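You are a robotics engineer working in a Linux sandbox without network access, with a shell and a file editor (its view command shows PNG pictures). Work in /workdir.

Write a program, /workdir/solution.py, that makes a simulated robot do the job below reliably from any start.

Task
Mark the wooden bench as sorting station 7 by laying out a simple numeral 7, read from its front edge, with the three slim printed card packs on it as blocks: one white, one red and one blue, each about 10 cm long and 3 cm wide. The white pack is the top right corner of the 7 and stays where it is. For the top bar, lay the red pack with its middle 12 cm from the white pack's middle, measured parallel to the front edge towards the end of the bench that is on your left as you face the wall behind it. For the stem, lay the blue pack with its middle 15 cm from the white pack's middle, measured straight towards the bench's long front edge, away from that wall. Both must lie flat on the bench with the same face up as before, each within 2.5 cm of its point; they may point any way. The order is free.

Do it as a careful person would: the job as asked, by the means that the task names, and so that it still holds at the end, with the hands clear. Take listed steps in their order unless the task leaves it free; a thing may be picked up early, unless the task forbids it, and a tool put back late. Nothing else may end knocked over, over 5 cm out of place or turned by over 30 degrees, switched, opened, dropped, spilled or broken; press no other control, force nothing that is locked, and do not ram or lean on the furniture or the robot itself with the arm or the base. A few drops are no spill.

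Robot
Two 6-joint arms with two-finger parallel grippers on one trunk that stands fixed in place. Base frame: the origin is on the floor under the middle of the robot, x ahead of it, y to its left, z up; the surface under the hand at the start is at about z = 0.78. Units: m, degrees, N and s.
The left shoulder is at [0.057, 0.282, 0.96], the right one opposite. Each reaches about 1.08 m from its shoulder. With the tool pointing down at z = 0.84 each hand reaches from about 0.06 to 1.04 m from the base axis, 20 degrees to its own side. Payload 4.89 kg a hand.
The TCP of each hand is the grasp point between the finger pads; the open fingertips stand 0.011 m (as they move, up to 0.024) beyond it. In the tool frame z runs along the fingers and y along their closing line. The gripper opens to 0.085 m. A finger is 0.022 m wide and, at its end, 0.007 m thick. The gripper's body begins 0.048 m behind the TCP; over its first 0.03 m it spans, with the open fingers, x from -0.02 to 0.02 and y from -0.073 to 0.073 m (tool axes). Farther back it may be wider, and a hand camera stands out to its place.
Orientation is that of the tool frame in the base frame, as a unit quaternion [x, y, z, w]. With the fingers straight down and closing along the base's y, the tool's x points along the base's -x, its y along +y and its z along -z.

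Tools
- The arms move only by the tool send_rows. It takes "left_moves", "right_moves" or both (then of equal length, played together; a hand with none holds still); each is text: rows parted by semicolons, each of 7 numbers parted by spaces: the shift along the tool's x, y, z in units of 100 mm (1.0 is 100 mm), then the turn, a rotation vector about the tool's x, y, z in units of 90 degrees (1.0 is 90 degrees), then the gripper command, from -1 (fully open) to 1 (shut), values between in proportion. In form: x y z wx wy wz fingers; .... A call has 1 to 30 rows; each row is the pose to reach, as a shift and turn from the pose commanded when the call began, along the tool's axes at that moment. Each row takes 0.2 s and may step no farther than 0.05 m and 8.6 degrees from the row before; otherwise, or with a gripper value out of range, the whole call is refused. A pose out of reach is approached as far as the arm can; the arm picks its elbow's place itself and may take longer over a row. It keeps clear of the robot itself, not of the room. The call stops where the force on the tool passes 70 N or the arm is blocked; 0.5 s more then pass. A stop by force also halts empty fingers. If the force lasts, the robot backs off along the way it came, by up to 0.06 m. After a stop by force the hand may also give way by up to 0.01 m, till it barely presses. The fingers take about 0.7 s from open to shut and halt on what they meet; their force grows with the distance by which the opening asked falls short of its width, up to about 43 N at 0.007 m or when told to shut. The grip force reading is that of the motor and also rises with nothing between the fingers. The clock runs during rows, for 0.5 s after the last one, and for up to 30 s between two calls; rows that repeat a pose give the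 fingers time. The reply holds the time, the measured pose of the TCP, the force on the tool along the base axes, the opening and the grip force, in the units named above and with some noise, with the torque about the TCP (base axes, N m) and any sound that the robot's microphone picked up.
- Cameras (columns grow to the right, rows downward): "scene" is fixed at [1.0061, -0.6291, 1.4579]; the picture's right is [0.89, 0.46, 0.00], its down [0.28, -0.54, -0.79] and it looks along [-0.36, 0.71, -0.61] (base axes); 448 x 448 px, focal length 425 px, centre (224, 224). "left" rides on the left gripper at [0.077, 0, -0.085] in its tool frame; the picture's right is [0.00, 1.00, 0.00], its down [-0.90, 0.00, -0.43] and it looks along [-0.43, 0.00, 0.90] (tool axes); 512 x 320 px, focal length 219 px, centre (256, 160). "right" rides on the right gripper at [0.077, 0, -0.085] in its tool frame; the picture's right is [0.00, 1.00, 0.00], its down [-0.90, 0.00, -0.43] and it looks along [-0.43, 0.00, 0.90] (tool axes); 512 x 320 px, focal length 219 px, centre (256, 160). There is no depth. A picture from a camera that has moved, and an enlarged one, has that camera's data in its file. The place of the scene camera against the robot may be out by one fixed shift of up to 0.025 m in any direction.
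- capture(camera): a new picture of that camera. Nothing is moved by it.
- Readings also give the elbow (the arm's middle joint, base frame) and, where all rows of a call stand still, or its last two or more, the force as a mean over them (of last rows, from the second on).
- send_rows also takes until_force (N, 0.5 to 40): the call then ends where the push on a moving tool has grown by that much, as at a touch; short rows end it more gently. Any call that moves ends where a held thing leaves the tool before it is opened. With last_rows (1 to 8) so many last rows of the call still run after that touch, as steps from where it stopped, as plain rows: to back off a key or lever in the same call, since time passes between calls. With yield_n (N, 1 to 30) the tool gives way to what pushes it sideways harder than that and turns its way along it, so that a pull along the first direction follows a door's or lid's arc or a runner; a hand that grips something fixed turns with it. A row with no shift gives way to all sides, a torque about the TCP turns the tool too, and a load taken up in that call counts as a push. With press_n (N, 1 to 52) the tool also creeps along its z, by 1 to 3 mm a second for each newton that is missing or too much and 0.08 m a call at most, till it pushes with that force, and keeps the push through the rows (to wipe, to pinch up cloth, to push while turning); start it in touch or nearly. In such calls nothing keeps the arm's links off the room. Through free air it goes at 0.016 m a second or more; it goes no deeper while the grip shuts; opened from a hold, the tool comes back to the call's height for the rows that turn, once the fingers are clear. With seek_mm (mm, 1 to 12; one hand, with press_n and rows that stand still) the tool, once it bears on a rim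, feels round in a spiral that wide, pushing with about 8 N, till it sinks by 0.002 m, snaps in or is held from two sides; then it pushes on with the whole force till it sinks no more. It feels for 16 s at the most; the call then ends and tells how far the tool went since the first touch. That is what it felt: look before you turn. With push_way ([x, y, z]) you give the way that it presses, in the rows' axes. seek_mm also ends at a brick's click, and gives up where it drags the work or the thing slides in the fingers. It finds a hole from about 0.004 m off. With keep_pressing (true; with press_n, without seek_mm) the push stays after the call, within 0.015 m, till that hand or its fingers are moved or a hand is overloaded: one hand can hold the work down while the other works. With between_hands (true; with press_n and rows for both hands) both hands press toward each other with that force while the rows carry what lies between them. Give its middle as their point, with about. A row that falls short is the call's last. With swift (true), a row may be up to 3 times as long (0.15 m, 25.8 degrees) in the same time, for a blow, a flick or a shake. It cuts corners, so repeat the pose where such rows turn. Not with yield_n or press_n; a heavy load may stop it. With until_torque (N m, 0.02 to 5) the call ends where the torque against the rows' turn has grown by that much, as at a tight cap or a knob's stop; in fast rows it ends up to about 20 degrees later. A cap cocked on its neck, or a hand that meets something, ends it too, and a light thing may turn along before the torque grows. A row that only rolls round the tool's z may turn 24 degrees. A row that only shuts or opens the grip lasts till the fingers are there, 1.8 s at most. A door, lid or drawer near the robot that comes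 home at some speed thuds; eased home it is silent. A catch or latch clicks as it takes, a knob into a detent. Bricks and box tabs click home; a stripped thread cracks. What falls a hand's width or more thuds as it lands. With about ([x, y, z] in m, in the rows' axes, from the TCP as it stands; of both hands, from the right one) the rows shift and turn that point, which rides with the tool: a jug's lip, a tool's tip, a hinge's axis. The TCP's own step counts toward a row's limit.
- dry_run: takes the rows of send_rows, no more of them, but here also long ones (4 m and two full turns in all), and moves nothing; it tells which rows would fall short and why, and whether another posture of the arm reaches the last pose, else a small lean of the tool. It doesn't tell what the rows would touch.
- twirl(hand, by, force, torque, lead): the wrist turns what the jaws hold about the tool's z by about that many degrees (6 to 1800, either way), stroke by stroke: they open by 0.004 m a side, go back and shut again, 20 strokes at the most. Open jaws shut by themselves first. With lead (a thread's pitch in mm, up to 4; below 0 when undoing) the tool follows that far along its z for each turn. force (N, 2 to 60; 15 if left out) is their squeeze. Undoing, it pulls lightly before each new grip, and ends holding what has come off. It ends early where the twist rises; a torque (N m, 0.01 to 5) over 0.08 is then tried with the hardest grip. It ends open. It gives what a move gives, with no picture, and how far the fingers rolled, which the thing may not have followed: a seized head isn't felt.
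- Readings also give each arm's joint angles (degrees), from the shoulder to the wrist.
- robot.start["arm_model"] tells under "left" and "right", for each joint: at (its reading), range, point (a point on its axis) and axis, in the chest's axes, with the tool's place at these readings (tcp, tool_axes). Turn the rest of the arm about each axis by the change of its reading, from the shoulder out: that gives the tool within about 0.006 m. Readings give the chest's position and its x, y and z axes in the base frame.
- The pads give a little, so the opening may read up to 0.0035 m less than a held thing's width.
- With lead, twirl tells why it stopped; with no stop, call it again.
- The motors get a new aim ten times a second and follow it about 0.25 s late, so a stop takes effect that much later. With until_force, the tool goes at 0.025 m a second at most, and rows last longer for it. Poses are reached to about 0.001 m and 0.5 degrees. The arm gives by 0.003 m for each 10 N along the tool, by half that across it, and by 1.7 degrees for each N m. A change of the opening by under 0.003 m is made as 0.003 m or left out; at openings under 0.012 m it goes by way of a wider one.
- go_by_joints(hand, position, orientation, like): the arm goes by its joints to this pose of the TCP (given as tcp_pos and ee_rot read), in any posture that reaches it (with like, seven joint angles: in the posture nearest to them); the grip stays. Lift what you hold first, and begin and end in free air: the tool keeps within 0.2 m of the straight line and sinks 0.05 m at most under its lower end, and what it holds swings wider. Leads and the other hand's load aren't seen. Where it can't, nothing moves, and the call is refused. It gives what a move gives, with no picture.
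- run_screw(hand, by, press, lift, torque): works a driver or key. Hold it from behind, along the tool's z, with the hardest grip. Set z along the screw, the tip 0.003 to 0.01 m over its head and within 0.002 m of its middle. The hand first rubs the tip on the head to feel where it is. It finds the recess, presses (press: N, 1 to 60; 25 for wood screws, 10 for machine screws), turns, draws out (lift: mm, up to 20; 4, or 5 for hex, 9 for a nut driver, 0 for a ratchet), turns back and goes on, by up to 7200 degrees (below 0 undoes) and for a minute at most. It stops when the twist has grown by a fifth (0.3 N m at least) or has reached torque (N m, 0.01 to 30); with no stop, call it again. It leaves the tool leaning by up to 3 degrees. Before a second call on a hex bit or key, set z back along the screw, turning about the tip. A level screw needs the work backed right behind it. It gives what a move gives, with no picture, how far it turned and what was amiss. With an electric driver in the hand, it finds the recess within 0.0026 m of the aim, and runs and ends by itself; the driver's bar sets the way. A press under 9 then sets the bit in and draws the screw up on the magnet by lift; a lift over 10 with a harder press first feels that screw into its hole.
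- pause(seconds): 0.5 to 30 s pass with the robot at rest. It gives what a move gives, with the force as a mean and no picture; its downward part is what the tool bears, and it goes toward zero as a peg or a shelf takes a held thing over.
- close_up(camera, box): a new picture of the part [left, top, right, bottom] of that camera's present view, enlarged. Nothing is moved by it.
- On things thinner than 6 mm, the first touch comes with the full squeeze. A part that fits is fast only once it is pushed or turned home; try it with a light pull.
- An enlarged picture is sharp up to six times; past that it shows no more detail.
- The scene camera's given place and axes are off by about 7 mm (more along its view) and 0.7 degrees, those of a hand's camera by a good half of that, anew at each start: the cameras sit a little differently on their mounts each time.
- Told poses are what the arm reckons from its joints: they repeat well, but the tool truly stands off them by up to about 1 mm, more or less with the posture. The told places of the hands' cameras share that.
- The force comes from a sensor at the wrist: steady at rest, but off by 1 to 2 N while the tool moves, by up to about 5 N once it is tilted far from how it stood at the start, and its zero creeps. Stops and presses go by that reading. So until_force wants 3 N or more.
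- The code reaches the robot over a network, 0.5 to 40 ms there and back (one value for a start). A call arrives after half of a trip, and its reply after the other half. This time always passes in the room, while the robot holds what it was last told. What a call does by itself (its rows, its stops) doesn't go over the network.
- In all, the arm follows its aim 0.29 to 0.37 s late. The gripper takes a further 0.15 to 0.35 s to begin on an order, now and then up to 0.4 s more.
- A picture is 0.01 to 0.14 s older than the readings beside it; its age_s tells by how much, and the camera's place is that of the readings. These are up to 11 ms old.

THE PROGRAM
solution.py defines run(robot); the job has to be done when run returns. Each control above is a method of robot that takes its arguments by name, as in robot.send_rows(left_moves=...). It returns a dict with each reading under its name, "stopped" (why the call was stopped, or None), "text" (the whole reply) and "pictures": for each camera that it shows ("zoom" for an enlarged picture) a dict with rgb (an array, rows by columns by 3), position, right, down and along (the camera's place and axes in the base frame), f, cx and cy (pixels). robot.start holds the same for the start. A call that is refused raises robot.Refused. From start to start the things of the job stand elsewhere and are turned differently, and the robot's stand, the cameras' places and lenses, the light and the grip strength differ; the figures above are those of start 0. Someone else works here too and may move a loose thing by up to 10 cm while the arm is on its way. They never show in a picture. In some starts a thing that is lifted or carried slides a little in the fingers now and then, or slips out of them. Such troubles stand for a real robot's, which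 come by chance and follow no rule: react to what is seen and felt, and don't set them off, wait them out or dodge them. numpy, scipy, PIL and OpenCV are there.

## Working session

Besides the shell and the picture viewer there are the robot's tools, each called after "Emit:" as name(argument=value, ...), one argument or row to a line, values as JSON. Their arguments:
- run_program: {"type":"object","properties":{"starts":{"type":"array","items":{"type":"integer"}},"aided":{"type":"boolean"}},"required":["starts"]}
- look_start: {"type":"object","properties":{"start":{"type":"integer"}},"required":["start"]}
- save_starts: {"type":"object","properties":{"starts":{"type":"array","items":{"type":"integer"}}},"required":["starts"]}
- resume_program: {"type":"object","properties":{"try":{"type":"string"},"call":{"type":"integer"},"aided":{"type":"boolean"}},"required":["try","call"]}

Start 0 reads:
clock: 0.0
left_tcp_pos: [0.7199, 0.2706, 0.9881]
left_ee_rot: [0.001, 1.0, 0.0, 0.0]
left_contact_force: [0.0, 0.0, 0.0]
left_moment: [0.0, 0.0, 0.0]
left_opening: 0.0853
left_finger_force: 0.0
left_joint angles: [1.3, 26.2, 0.0, 80.3, 106.5, 90.0, 1.3]
left_elbow: [0.2469, 0.409, 1.341]
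right_tcp_pos: [0.6826, -0.3051, 0.9899]
right_ee_rot: [0.0, 1.0, 0.0, 0.0]
right_contact_force: [0.0, 0.0, 0.0]
right_moment: [0.0, 0.0, 0.0]
right_opening: 0.0853
right_finger_force: 0.0
right_joint angles: [-1.7, 20.4, 0.0, 88.4, 108.8, 90.0, -1.7]
right_elbow: [0.208, -0.4179, 1.358]
chest position: [-0.0, -0.0001, 0.9601]
chest axes: [[1.0, -0.0004, 0.0], [0.0004, 1.0, 0.0], [0.0, 0.0, 1.0]]
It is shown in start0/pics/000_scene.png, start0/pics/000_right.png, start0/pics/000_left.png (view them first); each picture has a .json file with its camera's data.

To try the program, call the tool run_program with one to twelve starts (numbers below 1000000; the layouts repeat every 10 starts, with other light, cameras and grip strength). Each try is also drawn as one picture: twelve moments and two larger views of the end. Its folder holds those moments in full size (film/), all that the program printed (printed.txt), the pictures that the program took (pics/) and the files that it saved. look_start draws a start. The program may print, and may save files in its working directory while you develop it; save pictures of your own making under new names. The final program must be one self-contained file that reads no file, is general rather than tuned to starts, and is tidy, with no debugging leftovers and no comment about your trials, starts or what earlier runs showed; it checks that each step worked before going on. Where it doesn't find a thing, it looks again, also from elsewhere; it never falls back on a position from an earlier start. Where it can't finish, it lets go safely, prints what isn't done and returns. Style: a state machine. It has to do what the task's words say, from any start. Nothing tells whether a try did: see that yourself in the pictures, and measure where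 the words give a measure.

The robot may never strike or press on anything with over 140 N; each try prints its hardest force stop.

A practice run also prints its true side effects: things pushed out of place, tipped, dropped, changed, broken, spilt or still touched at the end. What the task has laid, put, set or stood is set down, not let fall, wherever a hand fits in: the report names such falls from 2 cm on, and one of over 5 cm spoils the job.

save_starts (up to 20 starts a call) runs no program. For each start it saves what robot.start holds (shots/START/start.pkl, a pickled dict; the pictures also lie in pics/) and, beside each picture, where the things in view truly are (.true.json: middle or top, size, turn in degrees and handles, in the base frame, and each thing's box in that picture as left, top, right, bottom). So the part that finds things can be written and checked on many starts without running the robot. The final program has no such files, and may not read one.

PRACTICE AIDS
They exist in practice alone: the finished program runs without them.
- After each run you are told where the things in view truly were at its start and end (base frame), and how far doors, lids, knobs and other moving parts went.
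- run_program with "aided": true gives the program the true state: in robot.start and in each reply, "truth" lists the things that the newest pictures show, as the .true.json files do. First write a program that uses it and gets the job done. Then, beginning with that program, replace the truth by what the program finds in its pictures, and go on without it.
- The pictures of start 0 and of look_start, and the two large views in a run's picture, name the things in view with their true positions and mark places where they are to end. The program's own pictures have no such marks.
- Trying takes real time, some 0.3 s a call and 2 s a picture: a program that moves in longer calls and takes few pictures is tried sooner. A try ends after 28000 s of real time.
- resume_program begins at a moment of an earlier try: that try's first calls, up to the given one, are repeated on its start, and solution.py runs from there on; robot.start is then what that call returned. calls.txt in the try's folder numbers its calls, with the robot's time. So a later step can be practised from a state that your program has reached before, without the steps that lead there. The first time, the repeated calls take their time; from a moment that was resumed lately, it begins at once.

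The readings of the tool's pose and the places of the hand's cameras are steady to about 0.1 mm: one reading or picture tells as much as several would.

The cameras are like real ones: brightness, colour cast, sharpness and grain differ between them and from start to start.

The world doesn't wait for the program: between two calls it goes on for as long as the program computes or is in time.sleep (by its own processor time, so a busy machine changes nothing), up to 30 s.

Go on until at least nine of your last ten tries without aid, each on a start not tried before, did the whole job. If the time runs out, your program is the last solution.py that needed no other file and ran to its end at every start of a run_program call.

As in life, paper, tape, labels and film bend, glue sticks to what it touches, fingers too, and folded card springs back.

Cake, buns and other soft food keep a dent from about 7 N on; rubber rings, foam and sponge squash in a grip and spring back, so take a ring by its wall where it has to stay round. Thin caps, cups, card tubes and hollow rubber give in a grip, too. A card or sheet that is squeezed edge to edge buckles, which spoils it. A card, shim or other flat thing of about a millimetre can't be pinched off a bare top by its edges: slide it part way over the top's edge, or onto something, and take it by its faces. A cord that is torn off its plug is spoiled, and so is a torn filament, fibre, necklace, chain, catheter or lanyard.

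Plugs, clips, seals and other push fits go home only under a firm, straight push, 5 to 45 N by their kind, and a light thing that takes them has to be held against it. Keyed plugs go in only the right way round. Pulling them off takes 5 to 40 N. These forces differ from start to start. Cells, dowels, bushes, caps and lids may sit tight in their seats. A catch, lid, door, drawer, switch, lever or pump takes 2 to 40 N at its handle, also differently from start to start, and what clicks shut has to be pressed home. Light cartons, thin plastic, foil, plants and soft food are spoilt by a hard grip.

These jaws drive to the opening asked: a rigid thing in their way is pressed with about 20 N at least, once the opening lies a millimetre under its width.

```bash
cd /workdir; ls -laR . | head -50; cat start0/pics/*.json; nproc; python3 -c "import cv2, numpy, scipy; print(cv2.__version__, numpy.__version__, scipy.__version__)"
```

```text
.:
total 16
drwxr-xr-x  4 agent agent 4096 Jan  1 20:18 .
drwxr-xr-x 22 root  root  4096 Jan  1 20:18 ..
drwxr-xr-x  2 agent agent 4096 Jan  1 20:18 pics
drwxr-xr-x  3 agent agent 4096 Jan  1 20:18 start0

./pics:
total 8
drwxr-xr-x 2 agent agent 4096 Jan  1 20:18 .
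drwxr-xr-x 4 agent agent 4096 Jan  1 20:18 ..

./start0:
total 12
drwxr-xr-x 3 agent agent 4096 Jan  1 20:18 .
drwxr-xr-x 4 agent agent 4096 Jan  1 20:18 ..
drwxr-xr-x 2 agent agent 4096 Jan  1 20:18 pics

./start0/pics:
total 672
drwxr-xr-x 2 agent agent   4096 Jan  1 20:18 .
drwxr-xr-x 3 agent agent   4096 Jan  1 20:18 ..
-rw-r--r-- 1 agent agent    192 Jan  1  1970 000_left.json
-rw-r--r-- 1 agent agent 185446 Jan  1  1970 000_left.png
-rw-r--r-- 1 agent agent    198 Jan  1  1970 000_right.json
-rw-r--r-- 1 agent agent 205242 Jan  1  1970 000_right.png
-rw-r--r-- 1 agent agent    198 Jan  1  1970 000_scene.json
-rw-r--r-- 1 agent agent 266834 Jan  1  1970 000_scene.png
{"position": [0.644, 0.2706, 1.0728], "right": [0.001, 1.0, 0.0007], "down": [0.9031, -0.0012, 0.4294], "along": [0.4294, 0.0002, -0.9031], "f": 218.8, "cx": 256.0, "cy": 160.0, "age_s": 0.12}{"position": [0.6078, -0.3061, 1.0758], "right": [0.0003, 1.0, -0.0002], "down": [0.9031, -0.0003, 0.4295], "along": [0.4295, -0.0003, -0.9031], "f": 218.8, "cx": 256.0, "cy": 160.0, "age_s": 0.114}{"position": [1.0061, -0.6291, 1.4579], "right": [0.8888, 0.4582, 0.0], "down": [0.2788, -0.5408, -0.7936], "along": [-0.3637, 0.7054, -0.6084], "f": 425.4, "cx": 224.0, "cy": 224.0, "age_s": 0.098}2
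4.12.0 2.3.5 1.16.1
```

View /workdir/start0/pics/000_scene.png

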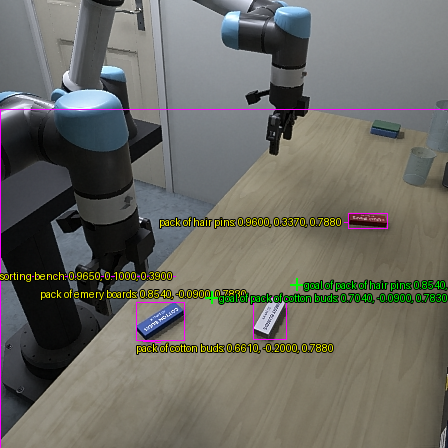

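View /workdir/start0/pics/000_right.png

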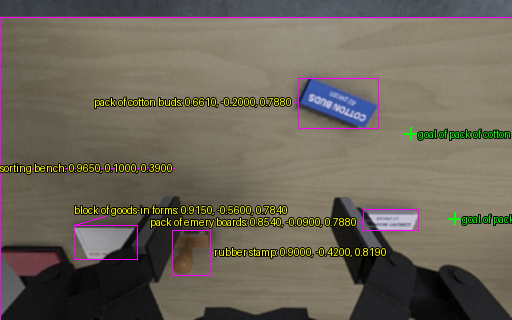

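View /workdir/start0/pics/000_left.png

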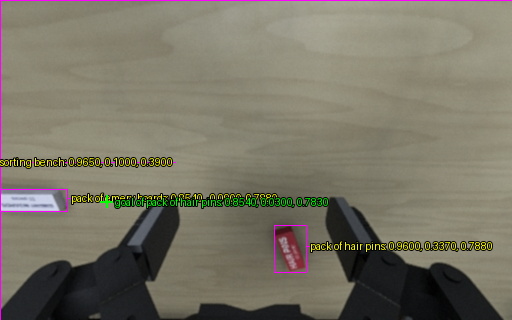

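Emit:
save_starts(
  starts=[0,1,2,3,4,5,6,7,8,9,10,11,12,13,14,15,16,17,18,19],
)

```text
shots/0: start.pkl, pics/000_scene.true.json, pics/000_right.true.json, pics/000_left.true.json
shots/1: start.pkl, pics/000_scene.true.json, pics/000_right.true.json, pics/000_left.true.json
shots/2: start.pkl, pics/000_scene.true.json, pics/000_right.true.json, pics/000_left.true.json
shots/3: start.pkl, pics/000_scene.true.json, pics/000_right.true.json, pics/000_left.true.json
shots/4: start.pkl, pics/000_scene.true.json, pics/000_right.true.json, pics/000_left.true.json
shots/5: start.pkl, pics/000_scene.true.json, pics/000_right.true.json, pics/000_left.true.json
shots/6: start.pkl, pics/000_scene.true.json, pics/000_right.true.json, pics/000_left.true.json
shots/7: start.pkl, pics/000_scene.true.json, pics/000_right.true.json, pics/000_left.true.json
shots/8: start.pkl, pics/000_scene.true.json, pics/000_right.true.json, pics/000_left.true.json
shots/9: start.pkl, pics/000_scene.true.json, pics/000_right.true.json, pics/000_left.true.json
shots/10: start.pkl, pics/000_scene.true.json, pics/000_right.true.json, pics/000_left.true.json
shots/11: start.pkl, pics/000_scene.true.json, pics/000_right.true.json, pics/000_left.true.json
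shots/12: start.pkl, pics/000_scene.true.json, pics/000_right.true.json, pics/000_left.true.json
shots/13: start.pkl, pics/000_scene.true.json, pics/000_right.true.json, pics/000_left.true.json
shots/14: start.pkl, pics/000_scene.true.json, pics/000_right.true.json, pics/000_left.true.json
shots/15: start.pkl, pics/000_scene.true.json, pics/000_right.true.json, pics/000_left.true.json
shots/16: start.pkl, pics/000_scene.true.json, pics/000_right.true.json, pics/000_left.true.json
shots/17: start.pkl, pics/000_scene.true.json, pics/000_right.true.json, pics/000_left.true.json
shots/18: start.pkl, pics/000_scene.true.json, pics/000_right.true.json, pics/000_left.true.json
shots/19: start.pkl, pics/000_scene.true.json, pics/000_right.true.json, pics/000_left.true.json
```

```bash
cd /workdir; ls -R shots/0; cat shots/0/pics/*.true.json; python3 -c "
import pickle
s=pickle.load(open('shots/0/start.pkl','rb'))
for k,v in s.items():
    if k=='pictures':
        for c,p in v.items(): print(c,{a:(b.shape if a=='rgb' else b) for a,b in p.items()})
    else: print(k,':',repr(v))
"
```

```text
shots/0:
pics
start.pkl

shots/0/pics:
000_left.json
000_left.png
000_left.true.json
000_right.json
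000_right.png
000_right.true.json
000_scene.json
000_scene.png
000_scene.true.json
{"time_s": 0.0, "things": [{"name": "pack of hair pins", "centre": [0.96, 0.337, 0.788], "size": [0.095, 0.032, 0.016], "yaw": -160.0, "tilt": 0, "foot_top_z": [0.78, 0.796], "box": [274, 225, 306, 272]}, {"name": "sorting bench", "centre": [0.965, 0.1, 0.39], "size": [0.8, 1.8, 0.78], "yaw": 180.0, "tilt": 0, "foot_top_z": [0.0, 0.78], "box": [0, 0, 512, 320]}, {"name": "pack of cotton buds", "centre": [0.661, -0.2, 0.788], "size": [0.095, 0.032, 0.016], "yaw": -110.0, "tilt": 0, "foot_top_z": [0.78, 0.796]}, {"name": "pack of emery boards", "centre": [0.854, -0.09, 0.788], "size": [0.095, 0.032, 0.016], "yaw": -90.0, "tilt": 0, "foot_top_z": [0.78, 0.796], "box": [0, 189, 67, 211]}, {"name": "rubber stamp", "centre": [0.9, -0.42, 0.819], "size": [0.062, 0.032, 0.078], "yaw": -90.0, "tilt": 0, "foot_top_z": [0.78, 0.858], "handles": [[0.9, -0.42, 0.841]]}, {"name": "block of goods-in forms", "centre": [0.915, -0.56, 0.784], "size": [0.127, 0.077, 0.009], "yaw": -90.0, "tilt": 0, "foot_top_z": [0.78, 0.789]}]}{"time_s": 0.0, "things": [{"name": "pack of hair pins", "centre": [0.96, 0.337, 0.788], "size": [0.095, 0.032, 0.016], "yaw": -160.0, "tilt": 0, "foot_top_z": [0.78, 0.796]}, {"name": "sorting bench", "centre": [0.965, 0.1, 0.39], "size": [0.8, 1.8, 0.78], "yaw": 180.0, "tilt": 0, "foot_top_z": [0.0, 0.78], "box": [0, 17, 512, 320]}, {"name": "pack of cotton buds", "centre": [0.661, -0.2, 0.788], "size": [0.095, 0.032, 0.016], "yaw": -110.0, "tilt": 0, "foot_top_z": [0.78, 0.796], "box": [298, 78, 378, 128]}, {"name": "pack of emery boards", "centre": [0.854, -0.09, 0.788], "size": [0.095, 0.032, 0.016], "yaw": -90.0, "tilt": 0, "foot_top_z": [0.78, 0.796], "box": [363, 209, 418, 230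]}, {"name": "rubber stamp", "centre": [0.9, -0.42, 0.819], "size": [0.062, 0.032, 0.078], "yaw": -90.0, "tilt": 0, "foot_top_z": [0.78, 0.858], "handles": [[0.9, -0.42, 0.841]], "box": [172, 230, 210, 275]}, {"name": "block of goods-in forms", "centre": [0.915, -0.56, 0.784], "size": [0.127, 0.077, 0.009], "yaw": -90.0, "tilt": 0, "foot_top_z": [0.78, 0.789], "box": [74, 225, 137, 259]}]}{"time_s": 0.0, "things": [{"name": "pack of hair pins", "centre": [0.96, 0.337, 0.788], "size": [0.095, 0.032, 0.016], "yaw": -160.0, "tilt": 0, "foot_top_z": [0.78, 0.796], "box": [348, 213, 387, 228]}, {"name": "sorting bench", "centre": [0.965, 0.1, 0.39], "size": [0.8, 1.8, 0.78], "yaw": 180.0, "tilt": 0, "foot_top_z": [0.0, 0.78], "box": [0, 109, 448, 448]}, {"name": "pack of cotton buds", "centre": [0.661, -0.2, 0.788], "size": [0.095, 0.032, 0.016], "yaw": -110.0, "tilt": 0, "foot_top_z": [0.78, 0.796], "box": [136, 302, 184, 340]}, {"name": "pack of emery boards", "centre": [0.854, -0.09, 0.788], "size": [0.095, 0.032, 0.016], "yaw": -90.0, "tilt": 0, "foot_top_z": [0.78, 0.796], "box": [253, 297, 286, 339]}, {"name": "rubber stamp", "centre": [0.9, -0.42, 0.819], "size": [0.062, 0.032, 0.078], "yaw": -90.0, "tilt": 0, "foot_top_z": [0.78, 0.858], "handles": [[0.9, -0.42, 0.841]]}, {"name": "block of goods-in forms", "centre": [0.915, -0.56, 0.784], "size": [0.127, 0.077, 0.009], "yaw": -90.0, "tilt": 0, "foot_top_z": [0.78, 0.789]}]}stopped : None
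text : 'clock: 0.0\nleft_tcp_pos: [0.7199, 0.2706, 0.9881]\nleft_ee_rot: [0.001, 1.0, 0.0, 0.0]\nleft_contact_force: [0.0, 0.0, 0.0]\nleft_moment: [0.0, 0.0, 0.0]\nleft_opening: 0.0853\nleft_finger_force: 0.0\nleft_joint angles: [1.3, 26.2, 0.0, 80.3, 106.5, 90.0, 1.3]\nleft_elbow: [0.2469, 0.409, 1.341]\nright_tcp_pos: [0.6826, -0.3051, 0.9899]\nright_ee_rot: [0.0, 1.0, 0.0, 0.0]\nright_contact_force: [0.0, 0.0, 0.0]\nright_moment: [0.0, 0.0, 0.0]\nright_opening: 0.0853\nright_finger_force: 0.0\nright_joint angles: [-1.7, 20.4, 0.0, 88.4, 108.8, 90.0, -1.7]\nright_elbow: [0.208, -0.4179, 1.358]\nchest position: [-0.0, -0.0001, 0.9601]\nchest axes: [[1.0, -0.0004, 0.0], [0.0004, 1.0, 0.0], [0.0, 0.0, 1.0]]'
clock : 0.0
left_tcp_pos : [0.7199, 0.2706, 0.9881]
left_ee_rot : [0.001, 1.0, 0.0, 0.0]
left_contact_force : [0.0, 0.0, 0.0]
left_moment : [0.0, 0.0, 0.0]
left_opening : 0.0853
left_finger_force : 0.0
left_joint angles : [1.3, 26.2, 0.0, 80.3, 106.5, 90.0, 1.3]
left_elbow : [0.2469, 0.409, 1.341]
right_tcp_pos : [0.6826, -0.3051, 0.9899]
right_ee_rot : [0.0, 1.0, 0.0, 0.0]
right_contact_force : [0.0, 0.0, 0.0]
right_moment : [0.0, 0.0, 0.0]
right_opening : 0.0853
right_finger_force : 0.0
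right_joint angles : [-1.7, 20.4, 0.0, 88.4, 108.8, 90.0, -1.7]
right_elbow : [0.208, -0.4179, 1.358]
chest position : [-0.0, -0.0001, 0.9601]
chest axes : [[1.0, -0.0004, 0.0], [0.0004, 1.0, 0.0], [0.0, 0.0, 1.0]]
scene {'position': array([ 1.0061, -0.6291,  1.4579]), 'right': array([0.8888, 0.4582, 0.    ]), 'down': array([ 0.2788, -0.5408, -0.7936]), 'along': array([-0.3637,  0.7054, -0.6084]), 'f': 425.4, 'cx': 224.0, 'cy': 224.0, 'age_s': 0.098, 'rgb': (448, 448, 3)}
right {'position': array([ 0.6078, -0.3061,  1.0758]), 'right': array([ 3.e-04,  1.e+00, -2.e-04]), 'down': array([ 9.031e-01, -3.000e-04,  4.295e-01]), 'along': array([ 4.295e-01, -3.000e-04, -9.031e-01]), 'f': 218.8, 'cx': 256.0, 'cy': 160.0, 'age_s': 0.114, 'rgb': (320, 512, 3)}
left {'position': array([0.644 , 0.2706, 1.0728]), 'right': array([1.e-03, 1.e+00, 7.e-04]), 'down': array([ 0.9031, -0.0012,  0.4294]), 'along': array([ 4.294e-01,  2.000e-04, -9.031e-01]), 'f': 218.8, 'cx': 256.0, 'cy': 160.0, 'age_s': 0.12, 'rgb': (320, 512, 3)}
arm_model : {'left': {'at': [1.32, 26.16, 0.0, 80.34, 106.48, 90.03, 1.28], 'range': [[-170.0, 170.0], [-95.0, 112.0], [0.0, 0.0], [2.0, 164.0], [-66.0, 273.0], [-170.0, 170.0], [-175.0, 175.0]], 'point': [[0.06, 0.42, 0.0], [0.0568, 0.282, 0.0], [0.0568, 0.282, 0.0], [0.2472, 0.4087, 0.3815], [0.6229, 0.4, 0.2701], [0.62, 0.273, 0.2701], [0.72, 0.2708, 0.1701]], 'axis': [[0.0, 0.0, -1.0], [0.0231, 0.9997, 0.0], [0.0, 0.0, 0.0], [0.0231, 0.9997, 0.0], [-0.0231, -0.9997, 0.0], [0.9997, -0.0231, -0.0003], [0.0003, -0.0005, 1.0]], 'slides': [False, False, False, False, False, False, False], 'tcp': [0.7199, 0.2708, 0.028], 'tool_axes': [[-1.0, 0.0008, 0.0003], [0.0008, 1.0, 0.0005], [-0.0003, 0.0005, -1.0]]}, 'right': {'at': [-1.74, 20.39, 0.0, 88.41, 108.8, 90.0, -1.72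], 'range': [[-170.0, 170.0], [-95.0, 112.0], [0.0, 0.0], [2.0, 164.0], [-66.0, 273.0], [-170.0, 170.0], [-175.0, 175.0]], 'point': [[0.06, -0.42, 0.0], [0.0642, -0.2821, 0.0], [0.0642, -0.2821, 0.0], [0.2083, -0.4175, 0.3984], [0.5792, -0.4288, 0.272], [0.583, -0.3018, 0.272], [0.683, -0.3049, 0.172]], 'axis': [[0.0, 0.0, 1.0], [0.0303, 0.9995, 0.0], [0.0, 0.0, 0.0], [0.0303, 0.9995, 0.0], [-0.0303, -0.9995, 0.0], [-0.9995, 0.0303, 0.0001], [-0.0001, -0.0001, -1.0]], 'slides': [False, False, False, False, False, False, False], 'tcp': [0.6829, -0.3049, 0.0299], 'tool_axes': [[-1.0, 0.0004, 0.0001], [0.0004, 1.0, -0.0001], [-0.0001, -0.0001, -1.0]]}}
```

```bash
cd /workdir; mkdir -p dev; cat > dev/ov.py <<'E'
import pickle, json, numpy as np, cv2
rows=[]
for i in range(20):
    s=pickle.load(open(f'shots/{i}/start.pkl','rb'))
    th={}
    for c in ('scene','left','right'):
        for t in json.load(open(f'shots/{i}/pics/000_{c}.true.json'))['things']: th[t['name']]=t
    print(i, 'L',s['left_tcp_pos'],s['left_ee_rot'],'R',s['right_tcp_pos'],s['right_ee_rot'],'chest',s['chest position'],'cam',s['pictures']['scene']['position'],s['pictures']['scene']['f'],s['pictures']['left']['f'])
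    for n,t in sorted(th.items()): print('    ',n,t['centre'],t['size'],t['yaw'])
    P=s['pictures']
    im=np.zeros((448,448+512*2,3),np.uint8)
    im[:,:448]=P['scene']['rgb']; im[:320,448:960]=P['left']['rgb']; im[:320,960:]=P['right']['rgb']
    cv2.putText(im,str(i),(460,400),0,1.5,(255,255,255),2)
    rows.append(im)
for k in range(0,20,4):
    cv2.imwrite(f'dev/ov{k//4}.png',np.vstack(rows[k:k+4])[...,::-1])
E
python3 dev/ov.py
```

```text
0 L [0.7199, 0.2706, 0.9881] [0.001, 1.0, 0.0, 0.0] R [0.6826, -0.3051, 0.9899] [0.0, 1.0, 0.0, 0.0] chest [-0.0, -0.0001, 0.9601] cam [ 1.0061 -0.6291  1.4579] 425.4 218.8
     block of goods-in forms [0.915, -0.56, 0.784] [0.127, 0.077, 0.009] -90.0
     pack of cotton buds [0.661, -0.2, 0.788] [0.095, 0.032, 0.016] -110.0
     pack of emery boards [0.854, -0.09, 0.788] [0.095, 0.032, 0.016] -90.0
     pack of hair pins [0.96, 0.337, 0.788] [0.095, 0.032, 0.016] -160.0
     rubber stamp [0.9, -0.42, 0.819] [0.062, 0.032, 0.078] -90.0
     sorting bench [0.965, 0.1, 0.39] [0.8, 1.8, 0.78] 180.0
1 L [0.371, 0.6425, 1.0715] [0.0, 1.0, 0.0, 0.0] R [0.5991, -0.1779, 1.0225] [0.0, 1.0, 0.0, 0.0] chest [0.0, 0.0001, 0.9601] cam [0.9435 0.7209 1.7542] 376.9 218.8
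     pack of cotton buds [0.667, -0.24, 0.788] [0.095, 0.032, 0.016] -110.0
     pack of emery boards [0.983, 0.023, 0.788] [0.095, 0.032, 0.016] -90.0
     pack of hair pins [0.995, 0.374, 0.788] [0.095, 0.032, 0.016] -160.0
     sorting bench [0.965, 0.05, 0.39] [0.8, 1.8, 0.78] 180.0
2 L [0.4182, 0.5818, 1.0051] [0.0, 1.0, 0.0, 0.0] R [0.5119, -0.2284, 1.0174] [0.001, 1.0, 0.0, 0.0] chest [-0.0001, -0.0001, 0.9599] cam [0.713  0.9383 1.4442] 454.8 218.8
     pack of cotton buds [0.796, -0.551, 0.788] [0.095, 0.032, 0.016] -110.0
     pack of emery boards [0.957, -0.106, 0.788] [0.095, 0.032, 0.016] -90.0
     pack of hair pins [0.819, 0.343, 0.788] [0.095, 0.032, 0.016] -160.0
     sorting bench [0.965, 0.0, 0.39] [0.8, 1.8, 0.78] 180.0
3 L [0.6851, 0.3575, 1.0242] [0.001, 1.0, 0.0, 0.0] R [0.5392, -0.1524, 1.075] [0.0, 1.0, 0.0, 0.0] chest [0.0001, 0.0, 0.9601] cam [1.0178 0.5412 1.6558] 395.8 218.8
     pack of cotton buds [0.844, -0.29, 0.788] [0.095, 0.032, 0.016] -110.0
     pack of emery boards [1.048, -0.026, 0.788] [0.095, 0.032, 0.016] -90.0
     pack of hair pins [1.081, 0.348, 0.788] [0.095, 0.032, 0.016] -160.0
     sorting bench [0.965, 0.1, 0.39] [0.8, 1.8, 0.78] 180.0
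4 L [0.6122, 0.3458, 0.9923] [0.002, 1.0, -0.001, 0.0] R [0.6509, -0.1724, 0.9756] [0.0, 1.0, 0.001, 0.0] chest [-0.0001, -0.0001, 0.96] cam [1.0471 0.7634 1.4504] 433.1 218.8
     pack of cotton buds [0.84, -0.5, 0.788] [0.095, 0.032, 0.016] -110.0
     pack of emery boards [1.074, 0.257, 0.788] [0.095, 0.032, 0.016] -90.0
     pack of hair pins [0.83, 0.44, 0.788] [0.095, 0.032, 0.016] -160.0
     rubber stamp [0.9, -0.47, 0.819] [0.062, 0.032, 0.078] -90.0
     sorting bench [0.965, 0.05, 0.39] [0.8, 1.8, 0.78] 180.0
5 L [0.6028, 0.5148, 0.9728] [0.0, 1.0, -0.001, 0.0] R [0.5599, -0.0243, 1.0354] [0.001, 1.0, 0.0, 0.0] chest [-0.0, -0.0001, 0.96] cam [ 0.9003 -0.2867  1.5675] 411.3 218.8
     pack of cotton buds [0.729, -0.066, 0.788] [0.095, 0.032, 0.016] -110.0
     pack of emery boards [0.847, 0.202, 0.788] [0.095, 0.032, 0.016] -90.0
     pack of hair pins [0.893, 0.418, 0.788] [0.095, 0.032, 0.016] -160.0
     sorting bench [0.965, 0.05, 0.39] [0.8, 1.8, 0.78] 180.0
6 L [0.5945, 0.3377, 1.0258] [0.0, 1.0, 0.0, 0.0] R [0.6886, -0.2243, 1.0323] [0.001, 1.0, 0.0, 0.0] chest [0.0001, -0.0, 0.9599] cam [1.1866 0.4721 1.5007] 432.4 218.8
     pack of cotton buds [0.773, -0.187, 0.788] [0.095, 0.032, 0.016] -110.0
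     pack of emery boards [0.98, -0.001, 0.788] [0.095, 0.032, 0.016] -90.0
     pack of hair pins [0.977, 0.289, 0.788] [0.095, 0.032, 0.016] -160.0
     rubber stamp [0.9, -0.47, 0.819] [0.062, 0.032, 0.078] -90.0
     sorting bench [0.965, 0.05, 0.39] [0.8, 1.8, 0.78] 180.0
7 L [0.5492, 0.4434, 0.98] [0.001, 1.0, 0.0, 0.0] R [0.5483, -0.1171, 0.9861] [0.0, 1.0, 0.0, 0.0] chest [-0.0001, -0.0001, 0.9599] cam [ 1.1561 -0.2231  1.3976] 440.2 218.8
     pack of cotton buds [0.901, -0.023, 0.788] [0.095, 0.032, 0.016] -110.0
     pack of emery boards [0.879, 0.123, 0.788] [0.095, 0.032, 0.016] -90.0
     pack of hair pins [0.85, 0.36, 0.788] [0.095, 0.032, 0.016] -160.0
     sorting bench [0.965, 0.05, 0.39] [0.8, 1.8, 0.78] 180.0
8 L [0.3833, 0.616, 1.0761] [0.0, 1.0, 0.0, 0.0] R [0.5075, -0.238, 1.0362] [0.0, 1.0, 0.0, 0.0] chest [-0.0, -0.0001, 0.9601] cam [ 1.2465 -0.6423  1.8593] 588.1 218.8
     pack of cotton buds [0.781, -0.195, 0.788] [0.095, 0.032, 0.016] -110.0
     pack of emery boards [0.967, -0.082, 0.788] [0.095, 0.032, 0.016] -90.0
     pack of hair pins [1.035, 0.238, 0.788] [0.095, 0.032, 0.016] -160.0
     sorting bench [1.015, 0.1, 0.39] [0.8, 1.8, 0.78] 180.0
9 L [0.5142, 0.4089, 1.0575] [0.001, 1.0, -0.001, -0.001] R [0.5877, -0.109, 1.0797] [0.0, 1.0, 0.0, 0.0] chest [0.0002, -0.0, 0.96] cam [ 0.9098 -0.5578  1.5761] 452.3 218.8
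     pack of cotton buds [0.93, -0.216, 0.788] [0.095, 0.032, 0.016] -110.0
     pack of emery boards [0.917, 0.162, 0.788] [0.095, 0.032, 0.016] -90.0
     pack of hair pins [1.084, 0.52, 0.788] [0.095, 0.032, 0.016] -160.0
     sorting bench [0.965, 0.1, 0.39] [0.8, 1.8, 0.78] 180.0
10 L [0.5544, 0.2786, 1.0682] [0.0, 1.0, 0.0, 0.0] R [0.568, -0.2367, 0.9745] [0.0, 1.0, 0.0, 0.001] chest [0.0, -0.0, 0.9601] cam [ 0.8999 -0.5754  1.506 ] 412.1 218.8
     pack of cotton buds [0.661, -0.2, 0.788] [0.095, 0.032, 0.016] -110.0
     pack of emery boards [0.854, -0.09, 0.788] [0.095, 0.032, 0.016] -90.0
     pack of hair pins [0.96, 0.337, 0.788] [0.095, 0.032, 0.016] -160.0
     rubber stamp [0.9, -0.42, 0.819] [0.062, 0.032, 0.078] -90.0
     sorting bench [0.965, 0.1, 0.39] [0.8, 1.8, 0.78] 180.0
11 L [0.5234, 0.2845, 1.049] [0.001, 1.0, 0.001, 0.0] R [0.694, -0.2624, 0.9909] [0.001, 1.0, 0.0, 0.0] chest [-0.0, -0.0, 0.96] cam [0.9533 0.994  1.7481] 615.4 218.8
     pack of cotton buds [0.667, -0.24, 0.788] [0.095, 0.032, 0.016] -110.0
     pack of emery boards [0.983, 0.023, 0.788] [0.095, 0.032, 0.016] -90.0
     pack of hair pins [0.995, 0.374, 0.788] [0.095, 0.032, 0.016] -160.0
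     rubber stamp [0.9, -0.47, 0.819] [0.062, 0.032, 0.078] -90.0
     sorting bench [0.965, 0.05, 0.39] [0.8, 1.8, 0.78] 180.0
12 L [0.5405, 0.1493, 1.053] [-0.001, 1.0, 0.0, 0.0] R [0.5635, -0.3531, 1.032] [0.0, 1.0, 0.0, -0.002] chest [-0.0, 0.0002, 0.96] cam [ 1.084  -0.5655  1.7011] 396.0 218.8
     pack of cotton buds [0.796, -0.551, 0.788] [0.095, 0.032, 0.016] -110.0
     pack of emery boards [0.957, -0.106, 0.788] [0.095, 0.032, 0.016] -90.0
     pack of hair pins [0.819, 0.343, 0.788] [0.095, 0.032, 0.016] -160.0
     rubber stamp [0.9, -0.52, 0.819] [0.062, 0.032, 0.078] -90.0
     sorting bench [0.965, 0.0, 0.39] [0.8, 1.8, 0.78] -180.0
13 L [0.6937, 0.4013, 1.0603] [0.0, 1.0, 0.0, 0.0] R [0.7184, -0.2936, 0.9824] [-0.001, 1.0, 0.0, 0.0] chest [-0.0001, -0.0, 0.9599] cam [1.166  0.4659 1.6422] 378.4 218.8
     block of goods-in forms [0.915, -0.56, 0.784] [0.127, 0.077, 0.009] -90.0
     pack of cotton buds [0.844, -0.29, 0.788] [0.095, 0.032, 0.016] -110.0
     pack of emery boards [1.048, -0.026, 0.788] [0.095, 0.032, 0.016] -90.0
     pack of hair pins [1.081, 0.348, 0.788] [0.095, 0.032, 0.016] -160.0
     rubber stamp [0.9, -0.42, 0.819] [0.062, 0.032, 0.078] -90.0
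     sorting bench [0.965, 0.1, 0.39] [0.8, 1.8, 0.78] 180.0
14 L [0.6094, 0.3371, 1.0711] [0.0, 1.0, 0.0, 0.0] R [0.6121, -0.1935, 1.0582] [0.0, 1.0, 0.0, 0.001] chest [0.0, -0.0001, 0.96] cam [ 0.4743 -0.4921  1.7234] 354.6 218.8
     pack of cotton buds [0.84, -0.5, 0.788] [0.095, 0.032, 0.016] -110.0
     pack of emery boards [1.074, 0.257, 0.788] [0.095, 0.032, 0.016] -90.0
     pack of hair pins [0.83, 0.44, 0.788] [0.095, 0.032, 0.016] -160.0
     sorting bench [0.965, 0.05, 0.39] [0.8, 1.8, 0.78] 180.0
15 L [0.4866, 0.4258, 0.9748] [-0.001, 1.0, 0.0, 0.0] R [0.5584, -0.0496, 0.9953] [0.0, 1.0, 0.0, 0.0] chest [-0.0001, 0.0, 0.9601] cam [ 1.2202 -0.1442  1.4964] 406.8 218.8
     pack of cotton buds [0.729, -0.066, 0.788] [0.095, 0.032, 0.016] -110.0
     pack of emery boards [0.847, 0.202, 0.788] [0.095, 0.032, 0.016] -90.0
     pack of hair pins [0.893, 0.418, 0.788] [0.095, 0.032, 0.016] -160.0
     sorting bench [0.965, 0.05, 0.39] [0.8, 1.8, 0.78] -180.0
16 L [0.5967, 0.2833, 1.0046] [0.0, 1.0, 0.0, 0.0] R [0.5583, -0.2334, 0.9823] [0.001, 1.0, 0.0, 0.0] chest [0.0, -0.0001, 0.96] cam [0.8922 0.7527 1.3291] 528.5 218.8
     pack of cotton buds [0.773, -0.187, 0.788] [0.095, 0.032, 0.016] -110.0
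     pack of emery boards [0.98, -0.001, 0.788] [0.095, 0.032, 0.016] -90.0
     pack of hair pins [0.977, 0.289, 0.788] [0.095, 0.032, 0.016] -160.0
     sorting bench [0.965, 0.05, 0.39] [0.8, 1.8, 0.78] 180.0
17 L [0.6063, 0.3593, 1.0616] [0.0, 1.0, 0.0, 0.0] R [0.5575, -0.0561, 1.0718] [0.0, 1.0, 0.001, 0.0] chest [-0.0001, 0.0, 0.9601] cam [1.1204 0.5033 1.4646] 463.3 218.8
     pack of cotton buds [0.901, -0.023, 0.788] [0.095, 0.032, 0.016] -110.0
     pack of emery boards [0.879, 0.123, 0.788] [0.095, 0.032, 0.016] -90.0
     pack of hair pins [0.85, 0.36, 0.788] [0.095, 0.032, 0.016] -160.0
     sorting bench [0.965, 0.05, 0.39] [0.8, 1.8, 0.78] 180.0
18 L [0.5944, 0.3077, 1.045] [0.0, 1.0, 0.0, 0.0] R [0.6047, -0.3174, 0.9911] [0.001, 1.0, 0.001, -0.001] chest [0.0, -0.0001, 0.9599] cam [1.2026 0.5558 1.4129] 449.6 218.8
     pack of cotton buds [0.781, -0.195, 0.788] [0.095, 0.032, 0.016] -110.0
     pack of emery boards [0.967, -0.082, 0.788] [0.095, 0.032, 0.016] -90.0
     pack of hair pins [1.035, 0.238, 0.788] [0.095, 0.032, 0.016] -160.0
     rubber stamp [0.95, -0.42, 0.819] [0.062, 0.032, 0.078] -90.0
     sorting bench [1.015, 0.1, 0.39] [0.8, 1.8, 0.78] 180.0
19 L [0.5092, 0.308, 1.0445] [0.0, 1.0, 0.0, -0.001] R [0.6184, -0.0994, 0.9895] [-0.002, 1.0, -0.002, 0.0] chest [-0.0001, -0.0, 0.96] cam [1.2163 0.6872 1.6127] 388.6 218.8
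     pack of cotton buds [0.93, -0.216, 0.788] [0.095, 0.032, 0.016] -110.0
     pack of emery boards [0.917, 0.162, 0.788] [0.095, 0.032, 0.016] -90.0
     pack of hair pins [1.084, 0.52, 0.788] [0.095, 0.032, 0.016] -160.0
     sorting bench [0.965, 0.1, 0.39] [0.8, 1.8, 0.78] 180.0
```

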